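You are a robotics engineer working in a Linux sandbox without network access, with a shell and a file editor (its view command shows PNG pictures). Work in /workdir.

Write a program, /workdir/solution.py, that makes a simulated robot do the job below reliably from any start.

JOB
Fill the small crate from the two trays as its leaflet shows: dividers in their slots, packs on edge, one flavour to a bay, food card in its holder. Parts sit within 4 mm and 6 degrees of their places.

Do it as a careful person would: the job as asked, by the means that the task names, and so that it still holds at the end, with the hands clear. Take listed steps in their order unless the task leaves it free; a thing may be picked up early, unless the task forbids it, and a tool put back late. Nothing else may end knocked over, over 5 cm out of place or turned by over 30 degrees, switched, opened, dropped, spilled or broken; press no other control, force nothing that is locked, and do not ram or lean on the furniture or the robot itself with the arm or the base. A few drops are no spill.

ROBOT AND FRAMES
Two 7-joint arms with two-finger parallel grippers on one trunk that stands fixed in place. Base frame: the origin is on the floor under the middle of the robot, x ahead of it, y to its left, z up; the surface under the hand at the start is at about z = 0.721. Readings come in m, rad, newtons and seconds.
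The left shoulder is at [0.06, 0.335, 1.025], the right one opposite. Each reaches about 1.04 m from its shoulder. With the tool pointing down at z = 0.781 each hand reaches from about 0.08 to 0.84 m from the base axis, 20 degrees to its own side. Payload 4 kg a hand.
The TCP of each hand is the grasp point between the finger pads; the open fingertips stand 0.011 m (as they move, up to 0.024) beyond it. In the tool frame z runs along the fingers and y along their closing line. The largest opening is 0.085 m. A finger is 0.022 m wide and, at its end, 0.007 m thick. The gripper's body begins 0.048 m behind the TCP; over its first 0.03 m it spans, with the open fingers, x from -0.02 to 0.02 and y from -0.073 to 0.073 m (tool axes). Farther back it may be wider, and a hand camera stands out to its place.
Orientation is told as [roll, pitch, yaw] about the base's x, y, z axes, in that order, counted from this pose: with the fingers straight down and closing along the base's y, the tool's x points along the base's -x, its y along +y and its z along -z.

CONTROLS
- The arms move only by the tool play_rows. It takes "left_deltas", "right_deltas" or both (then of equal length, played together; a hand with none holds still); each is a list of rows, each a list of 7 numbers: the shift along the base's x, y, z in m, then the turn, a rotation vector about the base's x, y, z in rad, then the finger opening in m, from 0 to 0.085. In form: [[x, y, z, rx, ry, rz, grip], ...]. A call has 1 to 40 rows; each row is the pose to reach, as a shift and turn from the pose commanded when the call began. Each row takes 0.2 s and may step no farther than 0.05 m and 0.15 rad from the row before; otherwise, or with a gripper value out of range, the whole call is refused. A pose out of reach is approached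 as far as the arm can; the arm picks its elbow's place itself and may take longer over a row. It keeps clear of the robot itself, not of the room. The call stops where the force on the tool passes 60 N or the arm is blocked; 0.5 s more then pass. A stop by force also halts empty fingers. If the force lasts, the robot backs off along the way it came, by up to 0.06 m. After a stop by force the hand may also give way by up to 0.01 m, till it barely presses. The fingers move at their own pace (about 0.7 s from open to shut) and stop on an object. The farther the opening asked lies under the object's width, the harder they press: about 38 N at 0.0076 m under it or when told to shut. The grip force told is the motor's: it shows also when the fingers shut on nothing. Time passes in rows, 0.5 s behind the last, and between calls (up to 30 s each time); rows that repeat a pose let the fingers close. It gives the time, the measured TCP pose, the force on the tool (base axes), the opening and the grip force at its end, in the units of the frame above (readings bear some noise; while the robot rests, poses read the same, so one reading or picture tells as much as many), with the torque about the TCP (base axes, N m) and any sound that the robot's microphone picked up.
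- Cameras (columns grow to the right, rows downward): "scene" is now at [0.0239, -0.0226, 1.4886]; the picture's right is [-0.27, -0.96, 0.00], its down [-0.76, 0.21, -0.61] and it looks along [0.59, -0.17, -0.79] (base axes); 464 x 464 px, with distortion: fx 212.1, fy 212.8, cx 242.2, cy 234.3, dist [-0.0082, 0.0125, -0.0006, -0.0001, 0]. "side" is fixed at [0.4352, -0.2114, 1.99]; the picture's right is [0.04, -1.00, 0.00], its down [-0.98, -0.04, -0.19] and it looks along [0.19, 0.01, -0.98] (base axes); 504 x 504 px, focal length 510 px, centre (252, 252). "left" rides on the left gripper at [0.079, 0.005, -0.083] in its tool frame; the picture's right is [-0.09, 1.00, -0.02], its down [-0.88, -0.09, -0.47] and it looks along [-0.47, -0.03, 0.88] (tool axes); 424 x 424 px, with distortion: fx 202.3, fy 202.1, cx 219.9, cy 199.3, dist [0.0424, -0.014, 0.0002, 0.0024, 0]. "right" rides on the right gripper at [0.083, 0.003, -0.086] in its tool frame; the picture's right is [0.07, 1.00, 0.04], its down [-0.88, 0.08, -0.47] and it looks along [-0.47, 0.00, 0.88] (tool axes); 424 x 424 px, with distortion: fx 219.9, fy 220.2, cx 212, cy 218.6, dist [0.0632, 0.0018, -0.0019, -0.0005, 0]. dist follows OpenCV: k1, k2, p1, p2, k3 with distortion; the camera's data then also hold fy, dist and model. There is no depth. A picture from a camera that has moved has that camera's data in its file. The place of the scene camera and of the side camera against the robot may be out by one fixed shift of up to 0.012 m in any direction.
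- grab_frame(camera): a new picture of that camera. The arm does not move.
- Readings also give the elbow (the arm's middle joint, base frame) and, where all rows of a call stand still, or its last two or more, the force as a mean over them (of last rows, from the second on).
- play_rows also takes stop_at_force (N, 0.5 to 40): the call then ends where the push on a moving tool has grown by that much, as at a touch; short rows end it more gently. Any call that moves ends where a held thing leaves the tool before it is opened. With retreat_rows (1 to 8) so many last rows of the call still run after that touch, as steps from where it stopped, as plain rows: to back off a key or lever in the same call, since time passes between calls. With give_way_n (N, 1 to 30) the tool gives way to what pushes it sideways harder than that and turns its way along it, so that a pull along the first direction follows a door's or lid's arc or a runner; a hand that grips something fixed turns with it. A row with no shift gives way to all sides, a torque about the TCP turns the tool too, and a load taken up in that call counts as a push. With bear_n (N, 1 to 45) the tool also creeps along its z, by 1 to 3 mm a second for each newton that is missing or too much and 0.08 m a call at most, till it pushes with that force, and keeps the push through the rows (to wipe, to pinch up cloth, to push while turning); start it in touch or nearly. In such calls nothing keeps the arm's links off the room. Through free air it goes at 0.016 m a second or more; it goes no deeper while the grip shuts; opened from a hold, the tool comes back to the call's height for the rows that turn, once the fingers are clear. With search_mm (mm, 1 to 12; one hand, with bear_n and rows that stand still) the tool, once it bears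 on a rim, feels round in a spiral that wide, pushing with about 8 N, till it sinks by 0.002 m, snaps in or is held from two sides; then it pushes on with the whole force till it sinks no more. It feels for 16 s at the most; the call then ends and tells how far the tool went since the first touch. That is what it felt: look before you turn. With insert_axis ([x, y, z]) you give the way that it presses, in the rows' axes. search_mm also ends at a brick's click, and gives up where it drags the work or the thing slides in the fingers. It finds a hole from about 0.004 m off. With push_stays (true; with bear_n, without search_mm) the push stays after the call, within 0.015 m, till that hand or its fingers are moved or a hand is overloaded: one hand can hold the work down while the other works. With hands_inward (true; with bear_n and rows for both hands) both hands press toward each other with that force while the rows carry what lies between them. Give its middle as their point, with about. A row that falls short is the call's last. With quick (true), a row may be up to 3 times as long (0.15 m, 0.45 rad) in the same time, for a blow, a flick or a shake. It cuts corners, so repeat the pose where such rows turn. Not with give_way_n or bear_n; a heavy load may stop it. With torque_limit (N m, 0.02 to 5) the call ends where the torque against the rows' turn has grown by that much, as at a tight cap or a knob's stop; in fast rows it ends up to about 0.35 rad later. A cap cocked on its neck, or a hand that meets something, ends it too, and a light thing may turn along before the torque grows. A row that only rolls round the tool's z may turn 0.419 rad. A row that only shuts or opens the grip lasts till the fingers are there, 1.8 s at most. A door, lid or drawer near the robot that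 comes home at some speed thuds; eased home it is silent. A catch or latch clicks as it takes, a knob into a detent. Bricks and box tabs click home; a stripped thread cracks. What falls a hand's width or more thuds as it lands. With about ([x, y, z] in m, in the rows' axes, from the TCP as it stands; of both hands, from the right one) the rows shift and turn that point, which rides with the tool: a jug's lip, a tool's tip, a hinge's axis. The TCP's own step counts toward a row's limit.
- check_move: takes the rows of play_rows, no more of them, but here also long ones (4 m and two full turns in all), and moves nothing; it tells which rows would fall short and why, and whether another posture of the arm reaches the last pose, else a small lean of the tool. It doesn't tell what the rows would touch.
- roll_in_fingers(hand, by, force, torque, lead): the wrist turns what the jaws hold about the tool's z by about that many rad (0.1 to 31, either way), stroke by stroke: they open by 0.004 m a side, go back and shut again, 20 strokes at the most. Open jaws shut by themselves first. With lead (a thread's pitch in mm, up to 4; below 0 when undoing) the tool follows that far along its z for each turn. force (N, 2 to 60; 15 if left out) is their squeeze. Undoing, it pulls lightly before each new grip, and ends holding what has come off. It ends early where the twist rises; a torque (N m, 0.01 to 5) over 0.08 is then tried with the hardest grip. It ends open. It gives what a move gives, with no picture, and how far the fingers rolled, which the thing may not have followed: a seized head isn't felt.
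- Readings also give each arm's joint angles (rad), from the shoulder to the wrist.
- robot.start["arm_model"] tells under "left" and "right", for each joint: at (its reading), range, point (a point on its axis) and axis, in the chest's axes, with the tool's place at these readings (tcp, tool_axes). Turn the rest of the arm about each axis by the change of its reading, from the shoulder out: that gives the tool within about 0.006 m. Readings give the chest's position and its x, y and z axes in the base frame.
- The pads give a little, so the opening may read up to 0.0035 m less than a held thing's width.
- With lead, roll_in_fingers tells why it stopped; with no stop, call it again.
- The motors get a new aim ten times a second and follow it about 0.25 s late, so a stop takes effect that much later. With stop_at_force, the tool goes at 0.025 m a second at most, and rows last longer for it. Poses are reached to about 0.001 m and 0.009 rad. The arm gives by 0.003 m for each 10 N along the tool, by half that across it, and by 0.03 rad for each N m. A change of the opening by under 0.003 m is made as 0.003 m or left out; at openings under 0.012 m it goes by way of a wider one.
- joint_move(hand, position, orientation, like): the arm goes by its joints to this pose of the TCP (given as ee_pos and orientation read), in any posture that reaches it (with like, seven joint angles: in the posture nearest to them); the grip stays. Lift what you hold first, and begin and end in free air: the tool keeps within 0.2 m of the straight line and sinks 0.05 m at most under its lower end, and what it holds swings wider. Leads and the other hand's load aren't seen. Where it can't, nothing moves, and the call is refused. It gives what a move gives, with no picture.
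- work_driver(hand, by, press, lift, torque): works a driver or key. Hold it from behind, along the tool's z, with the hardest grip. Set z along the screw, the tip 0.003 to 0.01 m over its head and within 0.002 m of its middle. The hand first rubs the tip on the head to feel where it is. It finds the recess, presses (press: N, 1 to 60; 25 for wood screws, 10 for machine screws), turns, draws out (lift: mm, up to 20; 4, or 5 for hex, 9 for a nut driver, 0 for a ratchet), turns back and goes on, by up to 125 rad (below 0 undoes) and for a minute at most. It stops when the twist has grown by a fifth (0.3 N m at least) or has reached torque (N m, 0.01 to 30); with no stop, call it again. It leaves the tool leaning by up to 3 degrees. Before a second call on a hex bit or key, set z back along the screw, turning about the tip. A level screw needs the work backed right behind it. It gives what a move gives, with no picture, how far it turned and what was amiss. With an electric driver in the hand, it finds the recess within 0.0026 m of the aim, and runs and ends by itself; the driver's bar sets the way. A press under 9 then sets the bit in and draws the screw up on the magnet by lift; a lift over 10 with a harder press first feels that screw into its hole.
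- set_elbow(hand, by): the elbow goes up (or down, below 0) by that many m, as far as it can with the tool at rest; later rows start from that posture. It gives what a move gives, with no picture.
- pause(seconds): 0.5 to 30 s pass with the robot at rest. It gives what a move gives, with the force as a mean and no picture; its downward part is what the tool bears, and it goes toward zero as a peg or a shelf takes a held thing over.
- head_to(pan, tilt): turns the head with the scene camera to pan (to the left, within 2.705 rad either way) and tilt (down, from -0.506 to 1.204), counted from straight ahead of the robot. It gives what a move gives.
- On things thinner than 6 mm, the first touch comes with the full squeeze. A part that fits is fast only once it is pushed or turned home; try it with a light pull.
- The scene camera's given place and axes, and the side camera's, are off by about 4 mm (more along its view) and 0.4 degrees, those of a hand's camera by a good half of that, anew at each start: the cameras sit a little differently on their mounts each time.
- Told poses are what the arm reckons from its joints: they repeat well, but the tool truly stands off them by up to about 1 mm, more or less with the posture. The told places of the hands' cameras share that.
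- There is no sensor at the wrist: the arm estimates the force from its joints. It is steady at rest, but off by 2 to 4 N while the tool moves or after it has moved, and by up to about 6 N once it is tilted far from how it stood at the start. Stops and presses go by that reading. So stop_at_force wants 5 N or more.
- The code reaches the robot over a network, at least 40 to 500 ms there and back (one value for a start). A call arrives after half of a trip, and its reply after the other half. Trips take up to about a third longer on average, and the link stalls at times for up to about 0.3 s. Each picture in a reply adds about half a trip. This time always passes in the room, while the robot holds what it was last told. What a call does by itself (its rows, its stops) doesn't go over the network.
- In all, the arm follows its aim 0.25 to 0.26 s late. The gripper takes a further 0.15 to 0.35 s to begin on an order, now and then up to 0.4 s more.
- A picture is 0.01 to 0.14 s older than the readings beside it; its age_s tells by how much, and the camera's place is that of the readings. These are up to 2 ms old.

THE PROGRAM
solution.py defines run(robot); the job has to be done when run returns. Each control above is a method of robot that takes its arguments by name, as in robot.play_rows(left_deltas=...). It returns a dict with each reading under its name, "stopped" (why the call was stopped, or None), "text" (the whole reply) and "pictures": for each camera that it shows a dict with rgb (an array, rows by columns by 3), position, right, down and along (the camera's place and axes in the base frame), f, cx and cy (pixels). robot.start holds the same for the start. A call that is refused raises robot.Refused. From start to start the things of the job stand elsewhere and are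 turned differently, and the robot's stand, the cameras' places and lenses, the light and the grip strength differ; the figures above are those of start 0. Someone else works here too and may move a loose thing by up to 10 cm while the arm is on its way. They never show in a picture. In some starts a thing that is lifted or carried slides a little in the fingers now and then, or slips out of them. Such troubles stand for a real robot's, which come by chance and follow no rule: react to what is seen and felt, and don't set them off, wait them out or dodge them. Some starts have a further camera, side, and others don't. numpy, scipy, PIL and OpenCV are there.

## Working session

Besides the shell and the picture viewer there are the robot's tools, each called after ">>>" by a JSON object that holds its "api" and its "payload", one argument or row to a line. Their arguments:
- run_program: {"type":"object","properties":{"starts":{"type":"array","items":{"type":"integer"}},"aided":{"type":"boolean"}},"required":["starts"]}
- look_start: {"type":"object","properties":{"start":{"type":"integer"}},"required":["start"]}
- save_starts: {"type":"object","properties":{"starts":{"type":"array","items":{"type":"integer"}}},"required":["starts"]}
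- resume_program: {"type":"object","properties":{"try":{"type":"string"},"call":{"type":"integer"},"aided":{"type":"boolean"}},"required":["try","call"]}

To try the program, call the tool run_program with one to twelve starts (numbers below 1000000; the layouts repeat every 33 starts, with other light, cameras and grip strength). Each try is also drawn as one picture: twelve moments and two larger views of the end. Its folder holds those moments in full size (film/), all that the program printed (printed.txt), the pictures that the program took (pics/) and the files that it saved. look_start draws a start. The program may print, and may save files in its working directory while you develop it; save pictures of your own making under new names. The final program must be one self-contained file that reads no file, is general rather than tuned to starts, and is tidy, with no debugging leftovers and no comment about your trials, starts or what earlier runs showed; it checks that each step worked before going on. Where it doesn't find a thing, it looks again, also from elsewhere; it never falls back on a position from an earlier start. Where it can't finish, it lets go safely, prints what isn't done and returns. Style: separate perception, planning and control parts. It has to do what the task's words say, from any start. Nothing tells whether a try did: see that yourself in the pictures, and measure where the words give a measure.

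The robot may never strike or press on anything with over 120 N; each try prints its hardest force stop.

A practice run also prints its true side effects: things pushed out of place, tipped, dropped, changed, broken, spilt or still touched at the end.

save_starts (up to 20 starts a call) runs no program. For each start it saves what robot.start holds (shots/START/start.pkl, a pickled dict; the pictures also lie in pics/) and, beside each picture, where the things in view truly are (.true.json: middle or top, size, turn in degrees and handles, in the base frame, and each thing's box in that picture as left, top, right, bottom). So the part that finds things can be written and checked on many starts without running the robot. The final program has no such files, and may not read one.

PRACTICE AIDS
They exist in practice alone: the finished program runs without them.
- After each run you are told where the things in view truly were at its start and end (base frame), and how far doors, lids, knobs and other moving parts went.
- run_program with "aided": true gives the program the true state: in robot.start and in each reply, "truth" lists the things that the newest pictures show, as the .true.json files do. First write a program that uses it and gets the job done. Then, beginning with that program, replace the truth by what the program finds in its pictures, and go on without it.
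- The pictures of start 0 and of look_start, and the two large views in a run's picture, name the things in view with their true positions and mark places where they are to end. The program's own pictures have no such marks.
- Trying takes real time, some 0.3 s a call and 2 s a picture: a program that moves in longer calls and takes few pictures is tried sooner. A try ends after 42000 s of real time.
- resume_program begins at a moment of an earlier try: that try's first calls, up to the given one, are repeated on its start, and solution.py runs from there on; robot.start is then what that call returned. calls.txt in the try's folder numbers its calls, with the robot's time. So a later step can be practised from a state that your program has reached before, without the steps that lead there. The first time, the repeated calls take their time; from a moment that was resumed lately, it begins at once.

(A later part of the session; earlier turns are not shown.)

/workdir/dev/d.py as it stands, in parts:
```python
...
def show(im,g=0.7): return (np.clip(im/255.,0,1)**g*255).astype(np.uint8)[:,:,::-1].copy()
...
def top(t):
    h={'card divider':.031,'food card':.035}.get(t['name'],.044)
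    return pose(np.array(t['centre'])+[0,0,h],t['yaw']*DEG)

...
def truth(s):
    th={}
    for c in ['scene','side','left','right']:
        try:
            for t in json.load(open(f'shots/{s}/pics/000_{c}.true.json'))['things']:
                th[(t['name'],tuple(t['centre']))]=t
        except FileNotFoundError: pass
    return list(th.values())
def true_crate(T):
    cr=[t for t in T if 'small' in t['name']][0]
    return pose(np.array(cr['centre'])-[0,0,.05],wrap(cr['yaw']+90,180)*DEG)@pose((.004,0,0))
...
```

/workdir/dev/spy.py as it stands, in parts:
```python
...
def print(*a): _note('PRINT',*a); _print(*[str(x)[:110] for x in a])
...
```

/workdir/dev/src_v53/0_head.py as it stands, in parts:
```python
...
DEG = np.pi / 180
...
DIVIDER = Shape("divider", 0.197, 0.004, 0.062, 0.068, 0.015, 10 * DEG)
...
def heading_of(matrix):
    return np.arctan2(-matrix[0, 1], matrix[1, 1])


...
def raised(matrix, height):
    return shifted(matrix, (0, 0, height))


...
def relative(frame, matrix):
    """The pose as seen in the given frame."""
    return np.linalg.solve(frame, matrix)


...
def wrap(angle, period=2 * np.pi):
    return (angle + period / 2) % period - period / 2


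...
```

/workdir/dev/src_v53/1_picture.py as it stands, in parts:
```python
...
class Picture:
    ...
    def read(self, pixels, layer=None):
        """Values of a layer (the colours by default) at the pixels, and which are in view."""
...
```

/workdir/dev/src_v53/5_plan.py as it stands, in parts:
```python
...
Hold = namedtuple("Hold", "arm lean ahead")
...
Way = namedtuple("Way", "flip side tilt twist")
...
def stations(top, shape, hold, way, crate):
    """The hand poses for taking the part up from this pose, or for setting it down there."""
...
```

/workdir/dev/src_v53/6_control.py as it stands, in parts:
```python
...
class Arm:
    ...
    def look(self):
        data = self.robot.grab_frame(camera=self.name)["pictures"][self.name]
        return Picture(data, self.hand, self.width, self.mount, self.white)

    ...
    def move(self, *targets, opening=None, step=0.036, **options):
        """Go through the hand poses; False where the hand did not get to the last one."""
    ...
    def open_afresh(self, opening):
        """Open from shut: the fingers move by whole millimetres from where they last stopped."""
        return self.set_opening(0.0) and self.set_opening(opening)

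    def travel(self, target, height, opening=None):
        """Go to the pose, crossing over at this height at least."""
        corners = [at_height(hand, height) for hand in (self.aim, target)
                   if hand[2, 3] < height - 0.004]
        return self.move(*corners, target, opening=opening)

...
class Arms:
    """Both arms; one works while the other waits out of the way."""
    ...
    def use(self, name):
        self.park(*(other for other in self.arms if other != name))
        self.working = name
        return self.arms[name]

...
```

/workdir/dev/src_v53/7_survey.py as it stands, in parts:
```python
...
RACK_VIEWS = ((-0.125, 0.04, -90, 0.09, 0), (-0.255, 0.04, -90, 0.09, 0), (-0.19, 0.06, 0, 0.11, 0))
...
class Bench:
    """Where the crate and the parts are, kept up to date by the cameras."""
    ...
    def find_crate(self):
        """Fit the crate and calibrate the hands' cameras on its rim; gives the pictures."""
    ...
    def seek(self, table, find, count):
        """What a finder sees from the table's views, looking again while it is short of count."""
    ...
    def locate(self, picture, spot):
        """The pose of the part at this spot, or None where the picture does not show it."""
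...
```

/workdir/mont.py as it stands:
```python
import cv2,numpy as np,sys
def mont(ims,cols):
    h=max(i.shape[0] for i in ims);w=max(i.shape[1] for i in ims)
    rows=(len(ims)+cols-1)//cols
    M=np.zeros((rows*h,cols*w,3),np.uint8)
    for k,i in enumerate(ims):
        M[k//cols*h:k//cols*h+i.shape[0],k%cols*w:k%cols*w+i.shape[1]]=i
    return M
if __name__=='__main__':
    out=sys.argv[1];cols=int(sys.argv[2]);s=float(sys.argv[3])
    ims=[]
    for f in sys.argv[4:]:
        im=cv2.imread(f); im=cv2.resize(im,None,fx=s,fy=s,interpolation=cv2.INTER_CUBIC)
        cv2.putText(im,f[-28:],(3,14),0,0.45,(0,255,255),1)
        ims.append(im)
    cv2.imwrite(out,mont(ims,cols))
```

>>> {"api": "run_program", "payload": {
  "starts": [696,697,700,701,704,707,708,712,714,715,719,724]
}}

```text
start 696: the program ran to its end; ended at 1044 s after 419 calls; force stops 0; side effects: none; picture: runs/053_start696/film.png
truly, at the start (base frame, m): small blue crate middle [0.616, -0.141, 0.767], turned -102.0 degrees; card divider middle [0.484, -0.001, 0.754], turned -102.0 degrees; card divider middle [0.439, -0.212, 0.754], turned 78.0 degrees; card divider middle [0.456, 0.005, 0.754], turned -102.0 degrees; card divider middle [0.41, -0.206, 0.754], turned 78.0 degrees; food card middle [0.405, -0.094, 0.758], turned -102.0 degrees; vanilla tray pack middle [0.496, 0.262, 0.765], turned -95.0 degrees; strawberry tray pack middle [0.536, 0.259, 0.765], turned -95.0 degrees; pandan tray pack middle [0.576, 0.256, 0.765], turned -95.0 degrees; chocolate tray pack middle [0.616, 0.252, 0.765], turned -95.0 degrees; strawberry tray pack middle [0.656, 0.249, 0.765], turned -95.0 degrees; orange tray pack middle [0.696, 0.246, 0.765], turned -95.0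 degrees; vanilla tray pack middle [0.372, -0.446, 0.765], turned -111.0 degrees; pandan tray pack middle [0.776, 0.241, 0.765], turned 85.0 degrees; chocolate tray pack middle [0.521, -0.503, 0.765], turned 70.0 degrees; pandan tray pack middle [0.559, -0.516, 0.765], turned 70.0 degrees
truly, at the end (base frame, m): small blue crate middle [0.617, -0.14, 0.767], turned -102.0 degrees; card divider middle [0.598, -0.255, 0.752], turned 168.0 degrees; card divider middle [0.63, -0.103, 0.752], turned -12.0 degrees; card divider middle [0.614, -0.179, 0.752], turned 168.0 degrees; card divider middle [0.645, -0.026, 0.752], turned -12.0 degrees; food card middle [0.507, -0.118, 0.804], turned -101.0 degrees; vanilla tray pack middle [0.616, -0.165, 0.765], turned 168.0 degrees; strawberry tray pack middle [0.657, 0.035, 0.765], turned 168.0 degrees; pandan tray pack middle [0.637, -0.065, 0.765], turned 168.0 degrees; chocolate tray pack middle [0.601, -0.242, 0.765], turned 168.0 degrees; strawberry tray pack middle [0.647, -0.013, 0.765], turned 168.0 degrees; orange tray pack middle [0.591, -0.295, 0.765], turned 169.0 degrees; vanilla tray pack middle [0.626, -0.119, 0.765], turned 168.0 degrees; pandan tray pack middle [0.631, -0.088, 0.765], turned 168.0 degrees; chocolate tray pack middle [0.611, -0.192, 0.765], turned -12.0 degrees; pandan tray pack middle [0.641, -0.041, 0.765], turned -11.0 degrees
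strawberry pack 1: the pack slipped out while lowering
The crate is filled.

start 697: the program ran to its end; ended at 1057 s after 443 calls; force stops 0; side effects: none; picture: runs/053_start697/film.png
truly, at the start (base frame, m): small blue crate middle [0.603, 0.103, 0.766], turned -76.0 degrees; card divider middle [0.425, 0.169, 0.753], turned -76.0 degrees; card divider middle [0.479, -0.04, 0.753], turned 104.0 degrees; card divider middle [0.397, 0.162, 0.753], turned -76.0 degrees; card divider middle [0.45, -0.048, 0.753], turned 104.0 degrees; food card middle [0.395, 0.05, 0.757], turned 104.0 degrees; vanilla tray pack middle [0.32, 0.409, 0.764], turned -79.0 degrees; strawberry tray pack middle [0.36, 0.417, 0.764], turned -79.0 degrees; pandan tray pack middle [0.399, 0.425, 0.764], turned -79.0 degrees; chocolate tray pack middle [0.438, 0.432, 0.764], turned -79.0 degrees; strawberry tray pack middle [0.478, 0.44, 0.764], turned -79.0 degrees; orange tray pack middle [0.517, 0.447, 0.764], turned -79.0 degrees; vanilla tray pack middle [0.687, -0.221, 0.764], turned 110.0 degrees; pandan tray pack middle [0.574, -0.262, 0.764], turned -70.0 degrees; chocolate tray pack middle [0.649, -0.235, 0.764], turned 110.0 degrees; pandan tray pack middle [0.724, -0.208, 0.764], turned 110.0 degrees
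truly, at the end (base frame, m): small blue crate middle [0.604, 0.103, 0.766], turned -76.0 degrees; card divider middle [0.579, 0.217, 0.751], turned 14.0 degrees; card divider middle [0.618, 0.066, 0.751], turned -166.0 degrees; card divider middle [0.637, -0.01, 0.751], turned -166.0 degrees; card divider middle [0.599, 0.142, 0.751], turned -166.0 degrees; food card middle [0.495, 0.075, 0.803], turned 105.0 degrees; vanilla tray pack middle [0.601, 0.127, 0.764], turned 15.0 degrees; strawberry tray pack middle [0.564, 0.278, 0.764], turned -166.0 degrees; pandan tray pack middle [0.582, 0.203, 0.764], turned -165.0 degrees; chocolate tray pack middle [0.622, 0.052, 0.764], turned -166.0 degrees; strawberry tray pack middle [0.571, 0.255, 0.764], turned -166.0 degrees; orange tray pack middle [0.647, -0.048, 0.764], turned -166.0 degrees; vanilla tray pack middle [0.614, 0.08, 0.764], turned 15.0 degrees; pandan tray pack middle [0.589, 0.179, 0.764], turned -165.0 degrees; chocolate tray pack middle [0.634, 0.005, 0.764], turned 15.0 degrees; pandan tray pack middle [0.595, 0.156, 0.764], turned 14.0 degrees
strawberry pack 1: the pack slipped out while carrying
The crate is filled.

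start 700: the program ran to its end; ended at 916 s after 371 calls; force stops 0; side effects: none; picture: runs/053_start700/film.png
truly, at the start (base frame, m): small blue crate middle [0.658, 0.058, 0.77], turned -86.0 degrees; card divider middle [0.492, 0.154, 0.757], turned -85.0 degrees; card divider middle [0.512, -0.062, 0.757], turned 95.0 degrees; card divider middle [0.464, 0.151, 0.757], turned -85.0 degrees; card divider middle [0.483, -0.064, 0.757], turned 95.0 degrees; food card middle [0.445, 0.041, 0.761], turned 95.0 degrees; vanilla tray pack middle [0.436, 0.389, 0.768], turned -86.0 degrees; strawberry tray pack middle [0.476, 0.392, 0.768], turned -86.0 degrees; pandan tray pack middle [0.516, 0.394, 0.768], turned -86.0 degrees; chocolate tray pack middle [0.556, 0.397, 0.768], turned -86.0 degrees; strawberry tray pack middle [0.595, 0.4, 0.768], turned -86.0 degrees; orange tray pack middle [0.635, 0.402, 0.768], turned -86.0 degrees; vanilla tray pack middle [0.715, 0.408, 0.768], turned 94.0 degrees; pandan tray pack middle [0.594, -0.285, 0.768], turned 94.0 degrees; chocolate tray pack middle [0.675, 0.405, 0.768], turned -86.0 degrees; pandan tray pack middle [0.474, -0.292, 0.768], turned 94.0 degrees
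truly, at the end (base frame, m): small blue crate middle [0.658, 0.058, 0.77], turned -86.0 degrees; card divider middle [0.66, 0.097, 0.755], turned -176.0 degrees; card divider middle [0.671, -0.059, 0.755], turned 4.0 degrees; card divider middle [0.655, 0.175, 0.755], turned -176.0 degrees; card divider middle [0.666, 0.019, 0.755], turned 4.0 degrees; food card middle [0.547, 0.051, 0.807], turned -86.0 degrees; vanilla tray pack middle [0.661, 0.082, 0.768], turned -176.0 degrees; strawberry tray pack middle [0.65, 0.238, 0.768], turned -176.0 degrees; pandan tray pack middle [0.656, 0.16, 0.768], turned -176.0 degrees; chocolate tray pack middle [0.666, 0.004, 0.768], turned -177.0 degrees; strawberry tray pack middle [0.653, 0.215, 0.768], turned -176.0 degrees; orange tray pack middle [0.675, -0.122, 0.768], turned -176.0 degrees; vanilla tray pack middle [0.662, 0.058, 0.768], turned 4.0 degrees; pandan tray pack middle [0.66, 0.112, 0.768], turned 4.0 degrees; chocolate tray pack middle [0.67, -0.045, 0.768], turned -176.0 degrees; pandan tray pack middle [0.658, 0.136, 0.768], turned 4.0 degrees
The crate is filled.

start 701: the program ran to its end; ended at 1178 s after 414 calls; force stops 0; side effects: none; picture: runs/053_start701/film.png
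truly, at the start (base frame, m): small blue crate middle [0.716, -0.121, 0.766], turned -91.0 degrees; card divider middle [0.544, 0.001, 0.753], turned -91.0 degrees; card divider middle [0.539, -0.215, 0.753], turned 89.0 degrees; card divider middle [0.515, 0.001, 0.753], turned -91.0 degrees; card divider middle [0.51, -0.215, 0.753], turned 89.0 degrees; food card middle [0.492, -0.105, 0.757], turned 89.0 degrees; vanilla tray pack middle [0.513, 0.253, 0.764], turned -84.0 degrees; strawberry tray pack middle [0.553, 0.257, 0.764], turned -84.0 degrees; pandan tray pack middle [0.593, 0.261, 0.764], turned -84.0 degrees; chocolate tray pack middle [0.633, 0.264, 0.764], turned -84.0 degrees; strawberry tray pack middle [0.672, 0.268, 0.764], turned -84.0 degrees; orange tray pack middle [0.712, 0.272, 0.764], turned -84.0 degrees; vanilla tray pack middle [0.792, 0.281, 0.764], turned -84.0 degrees; pandan tray pack middle [0.752, 0.275, 0.764], turned -84.0 degrees; chocolate tray pack middle [0.495, -0.472, 0.764], turned 93.0 degrees; pandan tray pack middle [0.655, -0.464, 0.764], turned -87.0 degrees
truly, at the end (base frame, m): small blue crate middle [0.717, -0.121, 0.766], turned -91.0 degrees; card divider middle [0.719, -0.237, 0.751], turned 179.0 degrees; card divider middle [0.723, -0.082, 0.751], turned -1.0 degrees; card divider middle [0.721, -0.159, 0.751], turned 178.0 degrees; card divider middle [0.724, -0.004, 0.751], turned -1.0 degrees; food card middle [0.604, -0.118, 0.803], turned 88.0 degrees; vanilla tray pack middle [0.721, -0.12, 0.764], turned 178.0 degrees; strawberry tray pack middle [0.726, 0.059, 0.764], turned 179.0 degrees; pandan tray pack middle [0.724, -0.043, 0.764], turned 178.0 degrees; chocolate tray pack middle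 [0.718, -0.222, 0.764], turned 178.0 degrees; strawberry tray pack middle [0.725, 0.035, 0.764], turned 178.0 degrees; orange tray pack middle [0.717, -0.302, 0.764], turned 178.0 degrees; vanilla tray pack middle [0.721, -0.146, 0.764], turned -1.0 degrees; pandan tray pack middle [0.722, -0.067, 0.764], turned -2.0 degrees; chocolate tray pack middle [0.721, -0.174, 0.764], turned -1.0 degrees; pandan tray pack middle [0.723, -0.019, 0.764], turned 178.0 degrees
The crate is filled.

start 704: the program ran to its end; ended at 1069 s after 408 calls; force stops 0; side effects: none; picture: runs/053_start704/film.png
truly, at the start (base frame, m): small blue crate middle [0.711, 0.022, 0.771], turned -94.0 degrees; card divider middle [0.544, 0.154, 0.758], turned -92.0 degrees; card divider middle [0.52, -0.061, 0.758], turned 83.0 degrees; card divider middle [0.515, 0.156, 0.758], turned -92.0 degrees; card divider middle [0.489, -0.067, 0.758], turned 84.0 degrees; food card middle [0.481, 0.049, 0.762], turned 88.0 degrees; vanilla tray pack middle [0.511, 0.41, 0.769], turned -86.0 degrees; strawberry tray pack middle [0.551, 0.413, 0.769], turned -86.0 degrees; pandan tray pack middle [0.591, 0.416, 0.769], turned -86.0 degrees; chocolate tray pack middle [0.63, 0.419, 0.769], turned -86.0 degrees; strawberry tray pack middle [0.67, 0.422, 0.769], turned -86.0 degrees; orange tray pack middle [0.71, 0.425, 0.769], turned -86.0 degrees; vanilla tray pack middle [0.75, 0.427, 0.769], turned 94.0 degrees; pandan tray pack middle [0.553, -0.297, 0.769], turned 86.0 degrees; chocolate tray pack middle [0.473, -0.29, 0.769], turned 85.0 degrees; pandan tray pack middle [0.513, -0.293, 0.769], turned 85.0 degrees
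truly, at the end (base frame, m): small blue crate middle [0.712, 0.022, 0.771], turned -94.0 degrees; card divider middle [0.72, 0.06, 0.756], turned 176.0 degrees; card divider middle [0.708, -0.095, 0.756], turned -5.0 degrees; card divider middle [0.726, 0.138, 0.756], turned 176.0 degrees; card divider middle [0.715, -0.017, 0.756], turned -4.0 degrees; food card middle [0.6, 0.031, 0.808], turned -94.0 degrees; vanilla tray pack middle [0.719, 0.045, 0.769], turned 176.0 degrees; strawberry tray pack middle [0.731, 0.201, 0.769], turned 176.0 degrees; pandan tray pack middle [0.725, 0.123, 0.769], turned 176.0 degrees; chocolate tray pack middle [0.708, -0.081, 0.769], turned 176.0 degrees; strawberry tray pack middle [0.729, 0.177, 0.769], turned 176.0 degrees; orange tray pack middle [0.704, -0.135, 0.769], turned 175.0 degrees; vanilla tray pack middle [0.716, 0.021, 0.769], turned -4.0 degrees; pandan tray pack middle [0.721, 0.075, 0.769], turned -5.0 degrees; chocolate tray pack middle [0.712, -0.031, 0.769], turned -5.0 degrees; pandan tray pack middle [0.723, 0.098, 0.769], turned -4.0 degrees
pandan pack 3: the pack slipped out while lifting
chocolate pack 3: the pack slipped out while lifting
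The crate is filled.

start 707: the program ran to its end; ended at 1263 s after 447 calls; force stops 0; side effects: none; picture: runs/053_start707/film.png
truly, at the start (base frame, m): small blue crate middle [0.736, 0.001, 0.771], turned -80.0 degrees; card divider middle [0.554, 0.09, 0.758], turned -84.0 degrees; card divider middle [0.577, -0.124, 0.758], turned 96.0 degrees; card divider middle [0.525, 0.087, 0.758], turned -84.0 degrees; card divider middle [0.549, -0.127, 0.758], turned 96.0 degrees; food card middle [0.508, -0.023, 0.762], turned 96.0 degrees; vanilla tray pack middle [0.467, 0.402, 0.769], turned -86.0 degrees; strawberry tray pack middle [0.506, 0.405, 0.769], turned -86.0 degrees; pandan tray pack middle [0.546, 0.408, 0.769], turned -86.0 degrees; chocolate tray pack middle [0.586, 0.411, 0.769], turned -86.0 degrees; strawberry tray pack middle [0.626, 0.414, 0.769], turned -86.0 degrees; orange tray pack middle [0.666, 0.417, 0.769], turned -86.0 degrees; vanilla tray pack middle [0.615, -0.354, 0.769], turned -81.0 degrees; pandan tray pack middle [0.694, -0.342, 0.769], turned -81.0 degrees; chocolate tray pack middle [0.773, -0.33, 0.769], turned 99.0 degrees; pandan tray pack middle [0.654, -0.348, 0.769], turned 99.0 degrees
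truly, at the end (base frame, m): small blue crate middle [0.736, 0.001, 0.771], turned -80.0 degrees; card divider middle [0.734, 0.04, 0.756], turned -170.0 degrees; card divider middle [0.761, -0.114, 0.756], turned 10.0 degrees; card divider middle [0.721, 0.117, 0.756], turned -170.0 degrees; card divider middle [0.747, -0.037, 0.756], turned 10.0 degrees; food card middle [0.626, -0.018, 0.808], turned 100.0 degrees; vanilla tray pack middle [0.735, 0.024, 0.769], turned -170.0 degrees; strawberry tray pack middle [0.71, 0.179, 0.769], turned -170.0 degrees; pandan tray pack middle [0.723, 0.102, 0.769], turned -170.0 degrees; chocolate tray pack middle [0.754, -0.076, 0.769], turned -170.0 degrees; strawberry tray pack middle [0.714, 0.157, 0.769], turned -171.0 degrees; orange tray pack middle [0.761, -0.129, 0.769], turned -170.0 degrees; vanilla tray pack middle [0.744, -0.022, 0.769], turned -170.0 degrees; pandan tray pack middle [0.731, 0.055, 0.769], turned -170.0 degrees; chocolate tray pack middle [0.749, -0.052, 0.769], turned -170.0 degrees; pandan tray pack middle [0.727, 0.078, 0.769], turned 9.0 degrees
pandan pack 3: the pack slipped out while lifting
The crate is filled.

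start 708: the program ran to its end; ended at 1360 s after 478 calls; force stops 0; side effects: none; picture: runs/053_start708/film.png
truly, at the start (base frame, m): small blue crate middle [0.645, 0.011, 0.767], turned -87.0 degrees; card divider middle [0.483, 0.111, 0.754], turned -87.0 degrees; card divider middle [0.483, -0.1, 0.754], turned 92.0 degrees; card divider middle [0.454, 0.109, 0.754], turned -87.0 degrees; card divider middle [0.465, -0.106, 0.754], turned 93.0 degrees; food card middle [0.43, 0.0, 0.758], turned 93.0 degrees; vanilla tray pack middle [0.428, 0.345, 0.765], turned -87.0 degrees; strawberry tray pack middle [0.468, 0.347, 0.765], turned -87.0 degrees; pandan tray pack middle [0.508, 0.349, 0.765], turned -87.0 degrees; chocolate tray pack middle [0.548, 0.351, 0.765], turned -87.0 degrees; strawberry tray pack middle [0.588, 0.353, 0.765], turned -87.0 degrees; orange tray pack middle [0.628, 0.355, 0.765], turned -87.0 degrees; vanilla tray pack middle [0.507, -0.334, 0.765], turned 89.0 degrees; pandan tray pack middle [0.587, -0.334, 0.765], turned 89.0 degrees; chocolate tray pack middle [0.667, 0.357, 0.765], turned 94.0 degrees; pandan tray pack middle [0.467, -0.334, 0.765], turned 90.0 degrees
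truly, at the end (base frame, m): small blue crate middle [0.645, 0.011, 0.767], turned -87.0 degrees; card divider middle [0.648, 0.05, 0.752], turned -177.0 degrees; card divider middle [0.483, -0.1, 0.754], turned 92.0 degrees; card divider middle [0.644, 0.128, 0.752], turned -177.0 degrees; card divider middle [0.465, -0.106, 0.754], turned 93.0 degrees; food card middle [0.43, 0.0, 0.758], turned 93.0 degrees; vanilla tray pack middle [0.428, 0.345, 0.765], turned -87.0 degrees; strawberry tray pack middle [0.468, 0.347, 0.765], turned -87.0 degrees; pandan tray pack middle [0.508, 0.349, 0.765], turned -87.0 degrees; chocolate tray pack middle [0.548, 0.351, 0.765], turned -87.0 degrees; strawberry tray pack middle [0.588, 0.353, 0.765], turned -87.0 degrees; orange tray pack middle [0.628, 0.355, 0.765], turned -87.0 degrees; vanilla tray pack middle [0.507, -0.334, 0.765], turned 89.0 degrees; pandan tray pack middle [0.587, -0.334, 0.765], turned 89.0 degrees; chocolate tray pack middle [0.667, 0.357, 0.765], turned 94.0 degrees; pandan tray pack middle [0.467, -0.334, 0.765], turned 90.0 degrees
divider 3: reaching down: stopped in row 13 (right hand): the force on the tool changed by as much as was asked; the commanded pose now lies on the row's line, as far along as the tool got
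divider 3: reaching down: stopped in row 14 (right hand): the force on the tool changed by as much as was asked; the commanded pose now lies on the row's line, as far along as the tool got
divider 3: reaching down: stopped in row 13 (right hand): the force on the tool changed by as much as was asked; the commanded pose now lies on the row's line, as far along as the tool got
divider 3: reaching down: stopped in row 14 (right hand): the force on the tool changed by as much as was asked; the commanded pose now lies on the row's line, as far along as the tool got
divider 3: reaching down: stopped in row 13 (right hand): the force on the tool changed by as much as was asked; the commanded pose now lies on the row's line, as far along as the tool got
divider 3: reaching down: stopped in row 14 (right hand): the force on the tool changed by as much as was asked; the commanded pose now lies on the row's line, as far along as the tool got
Stopped: divider 3 could not be placed
Not in place: divider 3, divider 4, strawberry pack 1, strawberry pack 2, strawberry pack 3, pandan pack 1, pandan pack 2, pandan pack 3, vanilla pack 1, vanilla pack 2, vanilla pack 3, chocolate pack 1, chocolate pack 2, chocolate pack 3, orange pack 1, orange pack 2, orange pack 3, food card.

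start 712: the program ran to its end; ended at 1839 s after 666 calls; force stops 0; side effects: none; picture: runs/053_start712/film.png
truly, at the start (base frame, m): small blue crate middle [0.766, -0.211, 0.762], turned -99.0 degrees; card divider middle [0.628, -0.08, 0.749], turned -99.0 degrees; card divider middle [0.594, -0.293, 0.749], turned 81.0 degrees; card divider middle [0.6, -0.075, 0.749], turned -99.0 degrees; card divider middle [0.566, -0.288, 0.749], turned 81.0 degrees; food card middle [0.564, -0.169, 0.753], turned 83.0 degrees; vanilla tray pack middle [0.624, 0.171, 0.76], turned -99.0 degrees; strawberry tray pack middle [0.664, 0.164, 0.76], turned -99.0 degrees; pandan tray pack middle [0.703, 0.158, 0.76], turned -99.0 degrees; chocolate tray pack middle [0.743, 0.151, 0.76], turned -99.0 degrees; strawberry tray pack middle [0.782, 0.145, 0.76], turned -99.0 degrees; orange tray pack middle [0.822, 0.138, 0.76], turned -99.0 degrees; vanilla tray pack middle [0.861, 0.131, 0.76], turned 81.0 degrees; pandan tray pack middle [0.9, 0.125, 0.76], turned 81.0 degrees; chocolate tray pack middle [0.543, -0.529, 0.76], turned 83.0 degrees; pandan tray pack middle [0.742, -0.552, 0.76], turned 83.0 degrees
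truly, at the end (base frame, m): small blue crate middle [0.766, -0.211, 0.762], turned -99.0 degrees; card divider middle [0.753, -0.327, 0.747], turned 171.0 degrees; card divider middle [0.777, -0.173, 0.747], turned -9.0 degrees; card divider middle [0.764, -0.251, 0.747], turned 171.0 degrees; card divider middle [0.79, -0.096, 0.747], turned -9.0 degrees; food card middle [0.563, -0.169, 0.753], turned 83.0 degrees; vanilla tray pack middle [0.625, 0.171, 0.76], turned -99.0 degrees; strawberry tray pack middle [0.796, -0.057, 0.76], turned 170.0 degrees; pandan tray pack middle [0.783, -0.134, 0.76], turned 171.0 degrees; chocolate tray pack middle [0.743, 0.151, 0.76], turned -99.0 degrees; strawberry tray pack middle [0.792, -0.081, 0.76], turned 171.0 degrees; orange tray pack middle [0.623, -0.538, 0.76], turned 83.0 degrees; vanilla tray pack middle [0.705, 0.157, 0.76], turned -100.0 degrees; pandan tray pack middle [1.009, 0.106, 0.722], turned 70.0 degrees; chocolate tray pack middle [0.543, -0.529, 0.76], turned 83.0 degrees; pandan tray pack middle [0.788, -0.111, 0.76], turned 170.0 degrees
divider 3: the divider slipped out while lowering
pandan pack 3: the pack slipped out while lifting
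pandan pack 3: the pack is not to be seen where it stood
pandan pack 3: no such part is seen within reach
pandan pack 3: no such part is seen within reach
pandan pack 3: no such part is seen within reach
pandan pack 3: no such part is seen within reach
Stopped: pandan pack 3 could not be placed
Not in place: pandan pack 3, vanilla pack 1, vanilla pack 2, vanilla pack 3, chocolate pack 1, chocolate pack 2, chocolate pack 3, orange pack 1, orange pack 2, orange pack 3, food card.

start 714: the program ran to its end; ended at 1150 s after 474 calls; force stops 0; side effects: none; picture: runs/053_start714/film.png
truly, at the start (base frame, m): small blue crate middle [0.756, -0.209, 0.76], turned -100.0 degrees; card divider middle [0.62, -0.075, 0.747], turned -100.0 degrees; card divider middle [0.583, -0.288, 0.747], turned 80.0 degrees; card divider middle [0.592, -0.07, 0.747], turned -100.0 degrees; card divider middle [0.554, -0.283, 0.747], turned 80.0 degrees; food card middle [0.537, -0.164, 0.751], turned 80.0 degrees; vanilla tray pack middle [0.635, 0.249, 0.758], turned -108.0 degrees; strawberry tray pack middle [0.673, 0.237, 0.758], turned -108.0 degrees; pandan tray pack middle [0.711, 0.224, 0.758], turned -108.0 degrees; chocolate tray pack middle [0.75, 0.212, 0.758], turned -108.0 degrees; strawberry tray pack middle [0.788, 0.2, 0.758], turned -108.0 degrees; orange tray pack middle [0.826, 0.188, 0.758], turned -108.0 degrees; vanilla tray pack middle [0.512, -0.502, 0.758], turned -101.0 degrees; pandan tray pack middle [0.902, 0.162, 0.758], turned 72.0 degrees; chocolate tray pack middle [0.629, -0.529, 0.758], turned -103.0 degrees; pandan tray pack middle [0.59, -0.52, 0.758], turned -103.0 degrees
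truly, at the end (base frame, m): small blue crate middle [0.759, -0.209, 0.76], turned -100.0 degrees; card divider middle [0.743, -0.326, 0.745], turned 170.0 degrees; card divider middle [0.772, -0.172, 0.745], turned -10.0 degrees; card divider middle [0.757, -0.249, 0.745], turned 170.0 degrees; card divider middle [0.785, -0.095, 0.745], turned -10.0 degrees; food card middle [0.648, -0.189, 0.797], turned 79.0 degrees; vanilla tray pack middle [0.759, -0.235, 0.758], turned 169.0 degrees; strawberry tray pack middle [0.792, -0.057, 0.758], turned 169.0 degrees; pandan tray pack middle [0.777, -0.134, 0.758], turned 170.0 degrees; chocolate tray pack middle [0.745, -0.311, 0.758], turned 169.0 degrees; strawberry tray pack middle [0.787, -0.082, 0.758], turned 169.0 degrees; orange tray pack middle [0.735, -0.364, 0.758], turned -10.0 degrees; vanilla tray pack middle [0.768, -0.187, 0.758], turned 170.0 degrees; pandan tray pack middle [0.773, -0.157, 0.758], turned -11.0 degrees; chocolate tray pack middle [0.754, -0.263, 0.758], turned 169.0 degrees; pandan tray pack middle [0.782, -0.11, 0.758], turned 169.0 degrees
divider 1: the divider slipped out while lifting
divider 2: the divider slipped out while lifting
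pandan pack 1: the pack slipped out while lifting
vanilla pack 2: the pack slipped out while lifting
The crate is filled.

start 715: the program ran to its end; ended at 915 s after 364 calls; force stops 0; side effects: none; picture: runs/053_start715/film.png
truly, at the start (base frame, m): small blue crate middle [0.646, -0.108, 0.779], turned -90.0 degrees; card divider middle [0.49, 0.001, 0.766], turned -90.0 degrees; card divider middle [0.489, -0.215, 0.766], turned 90.0 degrees; card divider middle [0.461, 0.001, 0.766], turned -90.0 degrees; card divider middle [0.46, -0.215, 0.766], turned 90.0 degrees; food card middle [0.432, -0.106, 0.77], turned 90.0 degrees; vanilla tray pack middle [0.449, 0.24, 0.777], turned -89.0 degrees; strawberry tray pack middle [0.489, 0.241, 0.777], turned -89.0 degrees; pandan tray pack middle [0.529, 0.242, 0.777], turned -89.0 degrees; chocolate tray pack middle [0.569, 0.242, 0.777], turned -89.0 degrees; strawberry tray pack middle [0.609, 0.243, 0.777], turned -89.0 degrees; orange tray pack middle [0.649, 0.244, 0.777], turned -89.0 degrees; vanilla tray pack middle [0.689, 0.244, 0.777], turned 91.0 degrees; pandan tray pack middle [0.729, 0.246, 0.777], turned 91.0 degrees; chocolate tray pack middle [0.478, -0.446, 0.777], turned -94.0 degrees; pandan tray pack middle [0.518, -0.449, 0.777], turned 86.0 degrees
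truly, at the end (base frame, m): small blue crate middle [0.646, -0.108, 0.779], turned -90.0 degrees; card divider middle [0.65, -0.225, 0.764], turned 180.0 degrees; card divider middle [0.651, -0.07, 0.764], turned 0.0 degrees; card divider middle [0.651, -0.147, 0.764], turned 180.0 degrees; card divider middle [0.652, 0.009, 0.764], turned 0.0 degrees; food card middle [0.534, -0.107, 0.816], turned 90.0 degrees; vanilla tray pack middle [0.652, -0.108, 0.777], turned 180.0 degrees; strawberry tray pack middle [0.652, 0.072, 0.777], turned 179.0 degrees; pandan tray pack middle [0.652, -0.031, 0.777], turned 179.0 degrees; chocolate tray pack middle [0.65, -0.21, 0.777], turned 179.0 degrees; strawberry tray pack middle [0.653, 0.048, 0.777], turned 179.0 degrees; orange tray pack middle [0.649, -0.288, 0.777], turned 179.0 degrees; vanilla tray pack middle [0.651, -0.133, 0.777], turned 0.0 degrees; pandan tray pack middle [0.652, -0.055, 0.777], turned 0.0 degrees; chocolate tray pack middle [0.652, -0.162, 0.777], turned 180.0 degrees; pandan tray pack middle [0.653, -0.005, 0.777], turned 0.0 degrees
The crate is filled.

start 719: the program ran to its end; ended at 1142 s after 463 calls; force stops 0; side effects: none; picture: runs/053_start719/film.png
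truly, at the start (base frame, m): small blue crate middle [0.724, 0.162, 0.778], turned -80.0 degrees; card divider middle [0.54, 0.246, 0.765], turned 100.0 degrees; card divider middle [0.577, 0.033, 0.765], turned 100.0 degrees; card divider middle [0.512, 0.241, 0.765], turned 100.0 degrees; card divider middle [0.529, 0.031, 0.765], turned 100.0 degrees; food card middle [0.495, 0.125, 0.769], turned 100.0 degrees; vanilla tray pack middle [0.458, 0.487, 0.776], turned -81.0 degrees; strawberry tray pack middle [0.498, 0.494, 0.776], turned -81.0 degrees; pandan tray pack middle [0.537, 0.5, 0.776], turned -81.0 degrees; chocolate tray pack middle [0.577, 0.506, 0.776], turned -81.0 degrees; strawberry tray pack middle [0.616, 0.512, 0.776], turned -81.0 degrees; orange tray pack middle [0.656, 0.519, 0.776], turned -81.0 degrees; vanilla tray pack middle [0.735, 0.531, 0.776], turned -81.0 degrees; pandan tray pack middle [0.695, 0.525, 0.776], turned -81.0 degrees; chocolate tray pack middle [0.729, -0.179, 0.776], turned 104.0 degrees; pandan tray pack middle [0.652, -0.199, 0.776], turned -74.0 degrees
truly, at the end (base frame, m): small blue crate middle [0.724, 0.162, 0.778], turned -80.0 degrees; card divider middle [0.721, 0.202, 0.763], turned 10.0 degrees; card divider middle [0.749, 0.048, 0.763], turned 10.0 degrees; card divider middle [0.707, 0.279, 0.763], turned 10.0 degrees; card divider middle [0.735, 0.125, 0.763], turned -170.0 degrees; food card middle [0.613, 0.142, 0.815], turned -79.0 degrees; vanilla tray pack middle [0.723, 0.188, 0.776], turned -170.0 degrees; strawberry tray pack middle [0.696, 0.342, 0.776], turned -170.0 degrees; pandan tray pack middle [0.71, 0.264, 0.776], turned -169.0 degrees; chocolate tray pack middle [0.737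, 0.11, 0.776], turned -170.0 degrees; strawberry tray pack middle [0.699, 0.317, 0.776], turned -170.0 degrees; orange tray pack middle [0.752, 0.033, 0.776], turned -170.0 degrees; vanilla tray pack middle [0.728, 0.163, 0.776], turned -170.0 degrees; pandan tray pack middle [0.713, 0.24, 0.776], turned -169.0 degrees; chocolate tray pack middle [0.747, 0.064, 0.776], turned 10.0 degrees; pandan tray pack middle [0.718, 0.217, 0.776], turned 11.0 degrees
strawberry pack 1: the pack slipped out while lifting
strawberry pack 1: the pack slipped out while carrying
The crate is filled.

start 724: the program ran to its end; ended at 918 s after 375 calls; force stops 0; side effects: none; picture: runs/053_start724/film.png
truly, at the start (base frame, m): small blue crate middle [0.609, 0.068, 0.761], turned -86.0 degrees; card divider middle [0.435, 0.169, 0.748], turned -85.0 degrees; card divider middle [0.452, -0.046, 0.748], turned 95.0 degrees; card divider middle [0.406, 0.167, 0.748], turned -85.0 degrees; card divider middle [0.423, -0.048, 0.748], turned 95.0 degrees; food card middle [0.386, 0.057, 0.752], turned 95.0 degrees; vanilla tray pack middle [0.374, 0.403, 0.759], turned -81.0 degrees; strawberry tray pack middle [0.413, 0.409, 0.759], turned -81.0 degrees; pandan tray pack middle [0.453, 0.415, 0.759], turned -81.0 degrees; chocolate tray pack middle [0.492, 0.421, 0.759], turned -81.0 degrees; strawberry tray pack middle [0.532, 0.427, 0.759], turned -81.0 degrees; orange tray pack middle [0.571, 0.433, 0.759], turned -81.0 degrees; vanilla tray pack middle [0.611, 0.438, 0.759], turned 99.0 degrees; pandan tray pack middle [0.65, 0.445, 0.759], turned 99.0 degrees; chocolate tray pack middle [0.561, -0.288, 0.759], turned 83.0 degrees; pandan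 tray pack middle [0.601, -0.292, 0.759], turned 83.0 degrees
truly, at the end (base frame, m): small blue crate middle [0.609, 0.068, 0.761], turned -86.0 degrees; card divider middle [0.612, 0.107, 0.746], turned -176.0 degrees; card divider middle [0.622, -0.048, 0.746], turned 4.0 degrees; card divider middle [0.607, 0.185, 0.746], turned -176.0 degrees; card divider middle [0.617, 0.03, 0.746], turned 3.0 degrees; food card middle [0.497, 0.061, 0.798], turned 94.0 degrees; vanilla tray pack middle [0.611, 0.093, 0.759], turned -176.0 degrees; strawberry tray pack middle [0.601, 0.249, 0.759], turned -176.0 degrees; pandan tray pack middle [0.607, 0.17, 0.759], turned -176.0 degrees; chocolate tray pack middle [0.617, 0.015, 0.759], turned -176.0 degrees; strawberry tray pack middle [0.604, 0.224, 0.759], turned -177.0 degrees; orange tray pack middle [0.625, -0.112, 0.759], turned -176.0 degrees; vanilla tray pack middle [0.614, 0.045, 0.759], turned 3.0 degrees; pandan tray pack middle [0.608, 0.146, 0.759], turned 3.0 degrees; chocolate tray pack middle [0.618, -0.01, 0.759], turned 4.0 degrees; pandan tray pack middle [0.61, 0.123, 0.759], turned 4.0 degrees
The crate is filled.
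```

```bash
cd /workdir && ls runs/053_start708/pics; grep -n -i -m3 "force on" runs/053_start708/calls.txt | cut -c1-200; grep -n -i -B3 -A6 "left the tool" runs/053_start712/calls.txt | tail -10 | cut -c1-130; cat > /tmp/l.py <<'E'
exec(open('dev/d.py').read())
out=[]
for s in range(33):
    T=truth(s); D=[top(t) for t in T if 'divider' in t['name'] or 'food' in t['name']]
    g=sorted(abs(relative(a,b)[1,3])*1e3 for a in D for b in D if a is not b and abs(relative(a,b)[0,3])<.11)
    out.append('%d:%d'%(s,round(g[0])) if g else '')
print(*out)
E
python /tmp/l.py
```

```text
000_left.json
000_left.png
000_right.json
000_right.png
000_scene.json
000_scene.png
000_side.json
000_side.png
005_scene.json
005_scene.png
008_left.json
008_left.png
010_left.json
010_left.png
013_left.json
013_left.png
016_left.json
016_left.png
018_left.json
018_left.png
021_left.json
021_left.png
025_right.json
025_right.png
027_right.json
027_right.png
030_right.json
030_right.png
033_right.json
033_right.png
035_right.json
035_right.png
038_right.json
038_right.png
041_right.json
041_right.png
043_right.json
043_right.png
046_right.json
046_right.png
050_left.json
050_left.png
052_left.json
052_left.png
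055_left.json
055_left.png
058_left.json
058_left.png
060_left.json
060_left.png
064_right.json
064_right.png
066_right.json
066_right.png
074_left.json
074_left.png
080_left.json
080_left.png
087_left.json
087_left.png
092_left.json
092_left.png
098_left.json
098_left.png
105_left.json
105_left.png
111_right.json
111_right.png
117_scene.json
117_scene.png
119_left.json
119_left.png
121_left.json
121_left.png
123_left.json
123_left.png
126_left.json
126_left.png
128_left.json
128_left.png
130_left.json
130_left.png
134_right.json
134_right.png
136_right.json
136_right.png
138_right.json
138_right.png
140_right.json
140_right.png
142_right.json
142_right.png
145_right.json
145_right.png
147_right.json
147_right.png
150_right.json
150_right.png
153_left.json
153_left.png
155_left.json
155_left.png
158_left.json
158_left.png
160_left.json
160_left.png
162_left.json
162_left.png
165_right.json
165_right.png
168_right.json
168_right.png
170_right.json
170_right.png
173_right.json
173_right.png
175_right.json
175_right.png
178_left.json
178_left.png
180_left.json
180_left.png
186_right.json
186_right.png
192_scene.json
192_scene.png
194_left.json
194_left.png
196_left.json
196_left.png
198_left.json
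198_left.png
200_left.json
200_left.png
202_left.json
202_left.png
204_left.json
204_left.png
208_right.json
208_right.png
210_right.json
210_right.png
212_right.json
212_right.png
214_right.json
214_right.png
216_right.json
216_right.png
219_right.json
219_right.png
221_right.json
221_right.png
223_right.json
223_right.png
226_left.json
226_left.png
229_left.json
229_left.png
231_left.json
231_left.png
233_left.json
233_left.png
235_left.json
235_left.png
239_right.json
239_right.png
241_right.json
241_right.png
243_right.json
243_right.png
245_right.json
245_right.png
248_right.json
248_right.png
251_left.json
251_left.png
253_left.json
253_left.png
259_right.json
259_right.png
264_scene.json
264_scene.png
266_left.json
266_left.png
268_left.json
268_left.png
270_left.json
270_left.png
272_left.json
272_left.png
274_left.json
274_left.png
276_left.json
276_left.png
279_right.json
279_right.png
282_right.json
282_right.png
284_right.json
284_right.png
286_right.json
286_right.png
288_right.json
288_right.png
290_right.json
290_right.png
292_right.json
292_right.png
294_right.json
294_right.png
298_left.json
298_left.png
300_left.json
300_left.png
302_left.json
302_left.png
304_left.json
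304_left.png
306_left.json
306_left.png
309_right.json
309_right.png
311_right.json
311_right.png
314_right.json
314_right.png
316_right.json
316_right.png
318_right.json
318_right.png
321_left.json
321_left.png
323_left.json
323_left.png
329_right.json
329_right.png
334_scene.json
334_scene.png
336_left.json
336_left.png
338_left.json
338_left.png
340_left.json
340_left.png
342_left.json
342_left.png
344_left.json
344_left.png
346_left.json
346_left.png
349_right.json
349_right.png
351_right.json
351_right.png
353_right.json
353_right.png
356_right.json
356_right.png
358_right.json
358_right.png
360_right.json
360_right.png
362_right.json
362_right.png
364_right.json
364_right.png
367_left.json
367_left.png
369_left.json
369_left.png
372_left.json
372_left.png
374_left.json
374_left.png
376_left.json
376_left.png
379_right.json
379_right.png
381_right.json
381_right.png
383_right.json
383_right.png
385_right.json
385_right.png
387_right.json
387_right.png
391_left.json
391_left.png
393_left.json
393_left.png
398_right.json
398_right.png
403_scene.json
403_scene.png
405_left.json
405_left.png
407_left.json
407_left.png
409_left.json
409_left.png
411_left.json
411_left.png
413_left.json
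413_left.png
415_left.json
415_left.png
418_right.json
418_right.png
420_right.json
420_right.png
422_right.json
422_right.png
424_right.json
424_right.png
426_right.json
426_right.png
428_right.json
428_right.png
431_right.json
431_right.png
433_right.json
433_right.png
436_left.json
436_left.png
438_left.json
438_left.png
440_left.json
440_left.png
442_left.json
442_left.png
444_left.json
444_left.png
447_right.json
447_right.png
449_right.json
449_right.png
451_right.json
451_right.png
454_right.json
454_right.png
456_right.json
456_right.png
459_left.json
459_left.png
461_left.json
461_left.png
466_right.json
466_right.png
471_scene.json
471_scene.png
473_left.json
473_left.png
475_left.json
475_left.png
477_left.json
477_left.png
479_left.json
479_left.png
481_left.json
481_left.png
483_left.json
483_left.png
486_right.json
486_right.png
488_right.json
488_right.png
490_right.json
490_right.png
492_right.json
492_right.png
494_right.json
494_right.png
496_right.json
496_right.png
499_right.json
499_right.png
501_right.json
501_right.png
504_left.json
504_left.png
506_left.json
506_left.png
508_left.json
508_left.png
510_left.json
510_left.png
512_left.json
512_left.png
515_right.json
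515_right.png
517_right.json
517_right.png
519_right.json
519_right.png
522_right.json
522_right.png
524_right.json
524_right.png
527_left.json
527_left.png
529_left.json
529_left.png
0:30 1:28 2:28 3:28 4:29 5:29 6:28 7:28 8:20 9:29 10:28 11:29 12:16 13:15 14:28 15:18 16:28 17:17 18:28 19:21 20:29 21:28 22:28 23:28 24:29 25:28 26:17 27:28 28:29 29:28 30:28 31:28 32:20
```

```bash
cd /workdir && cat > /tmp/l.py <<'E'
exec(open('dev/d.py').read())
for s in (8,12,13,15,17,19,26,32):
    T=truth(s); c=true_crate(T)
    print(s,*['%s(%d,%d,%d)'%(t['name'][0],*(relative(c,top(t))[:2,3]*1e3),wrap(heading_of(relative(c,top(t)))-np.pi/2,np.pi)/DEG) for t in T if 'divider' in t['name'] or 'food' in t['name']])
ims=[cv2.imread(f'runs/053_start708/pics/{n}.png') for n in('041_right','111_right','186_right')]
cv2.imwrite('v/a.png',mont([show(i[...,::-1],.8) for i in ims],3))
E
python /tmp/l.py; head -3 runs/053_start712/calls.txt | cut -c1-150; ls runs/053_start712/pics | grep -c png; ls runs/053_start712/pics | grep scene.png | tr '\n' ' '
```

```text
8 c(-178,118,0) c(-179,-97,0) c(-207,118,0) c(-208,-97,0) f(-228,12,0)
12 c(-160,107,0) c(-160,-108,0) c(-190,106,0) c(-189,-109,0) f(-204,-12,0)
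13 c(-160,108,0) c(-161,-106,0) c(-189,109,0) c(-190,-106,0) f(-208,5,-1)
15 c(-160,108,0) c(-171,-102,-1) c(-189,107,0) c(-189,-107,0) f(-219,0,0)
17 c(-161,106,0) c(-160,-109,0) c(-190,106,0) c(-201,-103,0) f(-218,-2,0)
19 c(-160,107,0) c(-161,-107,0) c(-189,108,0) c(-189,-107,0) f(-210,9,2)
26 c(-170,114,0) c(-171,-101,0) c(-199,114,0) c(-218,-95,0) f(-235,3,0)
32 c(-180,121,0) c(-182,-94,0) c(-209,121,0) c(-210,-94,0) f(-230,15,1)
1 7.2 s play_rows
2 14.5 s play_rows
3 14.7 s grab_frame
267
000_scene.png 005_scene.png 122_scene.png 331_scene.png 411_scene.png 490_scene.png 569_scene.png 647_scene.png 
```

View /workdir/v/a.png

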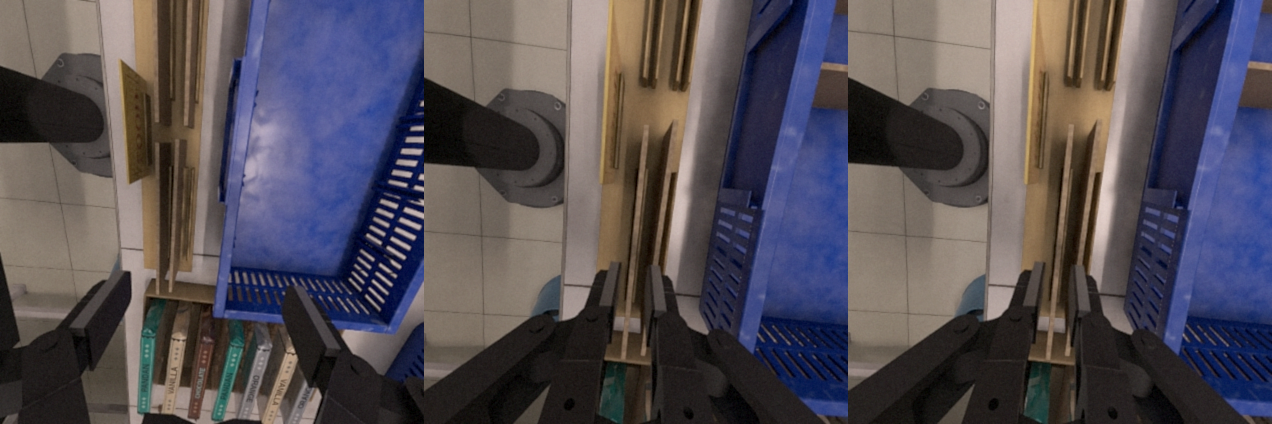

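```bash
cd /workdir && cat dev/mkt.sh && cat > dev/t_gap.py <<'E'


def run(robot):
    arms = Arms(robot); bench = Bench(robot, arms)
    bench.find_crate(); S=[s for s in bench.seek(RACK_VIEWS, bench.racked_parts, 5) if s.shape is DIVIDER and relative(bench.crate.frame,s.top)[1,3]<0]
    arm=arms.use('right')
    for s in S:
        other=[o for o in S if o is not s][0]
        hold=Hold('right',10*DEG,0); way=Way(0,0,0,0)
        arm.travel(stations(s.top,DIVIDER,hold,way,bench.crate.frame).above,arms.height,.016)
        top=bench.locate(arm.look(),s); at=stations(top,DIVIDER,hold,way,bench.crate.frame); out=['gap %.1f'%(relative(top,other.top)[1,3]*1e3)]
        for o in (.016,.014,.012,.010,.008):
            arm.open_afresh(o); ok=arm.move(at.above,raised(at.astride,.018),step=.005) and arm.move(raised(at.astride,-.008),step=.0015,stop_at_force=7)
            out.append('%.1f:%s%.1f/%.0f'%(arm.width*1e3,'' if ok else '!',-relative(top,arm.hand)[2,3]*1e3,arm.reply['right_contact_force'][2])); arm.move(at.above,step=.012)
        print(*out)
E
sh dev/mkt.sh dev/t_gap.py
```

```text
#!/bin/sh
cd /workdir; cat src/*.py $1 > solution.py; python -c "import solution"
```

>>> {"api": "run_program", "payload": {
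  "starts": [708],
  "aided": true
}}

```text
start 708: the program ran to its end; ended at 256 s after 96 calls; force stops 0; side effects: none; picture: runs/054_start708/film.png
truly, at the start (base frame, m): small blue crate middle [0.645, 0.011, 0.767], turned -87.0 degrees; card divider middle [0.483, 0.111, 0.754], turned -87.0 degrees; card divider middle [0.483, -0.1, 0.754], turned 92.0 degrees; card divider middle [0.454, 0.109, 0.754], turned -87.0 degrees; card divider middle [0.465, -0.106, 0.754], turned 93.0 degrees; food card middle [0.43, 0.0, 0.758], turned 93.0 degrees; vanilla tray pack middle [0.428, 0.345, 0.765], turned -87.0 degrees; strawberry tray pack middle [0.468, 0.347, 0.765], turned -87.0 degrees; pandan tray pack middle [0.508, 0.349, 0.765], turned -87.0 degrees; chocolate tray pack middle [0.548, 0.351, 0.765], turned -87.0 degrees; strawberry tray pack middle [0.588, 0.353, 0.765], turned -87.0 degrees; orange tray pack middle [0.628, 0.355, 0.765], turned -87.0 degrees; vanilla tray pack middle [0.507, -0.334, 0.765], turned 89.0 degrees; pandan tray pack middle [0.587, -0.334, 0.765], turned 89.0 degrees; chocolate tray pack middle [0.667, 0.357, 0.765], turned 94.0 degrees; pandan tray pack middle [0.467, -0.334, 0.765], turned 90.0 degrees
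truly, at the end (base frame, m): small blue crate middle [0.645, 0.011, 0.767], turned -87.0 degrees; card divider middle [0.483, 0.111, 0.754], turned -87.0 degrees; card divider middle [0.483, -0.1, 0.754], turned 92.0 degrees; card divider middle [0.454, 0.109, 0.754], turned -87.0 degrees; card divider middle [0.465, -0.106, 0.754], turned 93.0 degrees; food card middle [0.43, 0.0, 0.758], turned 93.0 degrees; vanilla tray pack middle [0.428, 0.345, 0.765], turned -87.0 degrees; strawberry tray pack middle [0.468, 0.347, 0.765], turned -87.0 degrees; pandan tray pack middle [0.508, 0.349, 0.765], turned -87.0 degrees; chocolate tray pack middle [0.548, 0.351, 0.765], turned -87.0 degrees; strawberry tray pack middle [0.588, 0.353, 0.765], turned -87.0 degrees; orange tray pack middle [0.628, 0.355, 0.765], turned -87.0 degrees; vanilla tray pack middle [0.507, -0.334, 0.765], turned 89.0 degrees; pandan tray pack middle [0.587, -0.334, 0.765], turned 89.0 degrees; chocolate tray pack middle [0.667, 0.357, 0.765], turned 94.0 degrees; pandan tray pack middle [0.467, -0.334, 0.765], turned 90.0 degrees
gap 18.7 15.8:!4.4/3 14.0:!4.7/3 11.9:!4.7/3 10.1:22.9/2 7.9:22.7/1
gap -18.9 15.8:!4.2/1 14.0:!4.4/4 11.9:!4.5/3 10.1:!4.4/2 7.9:22.7/1
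```

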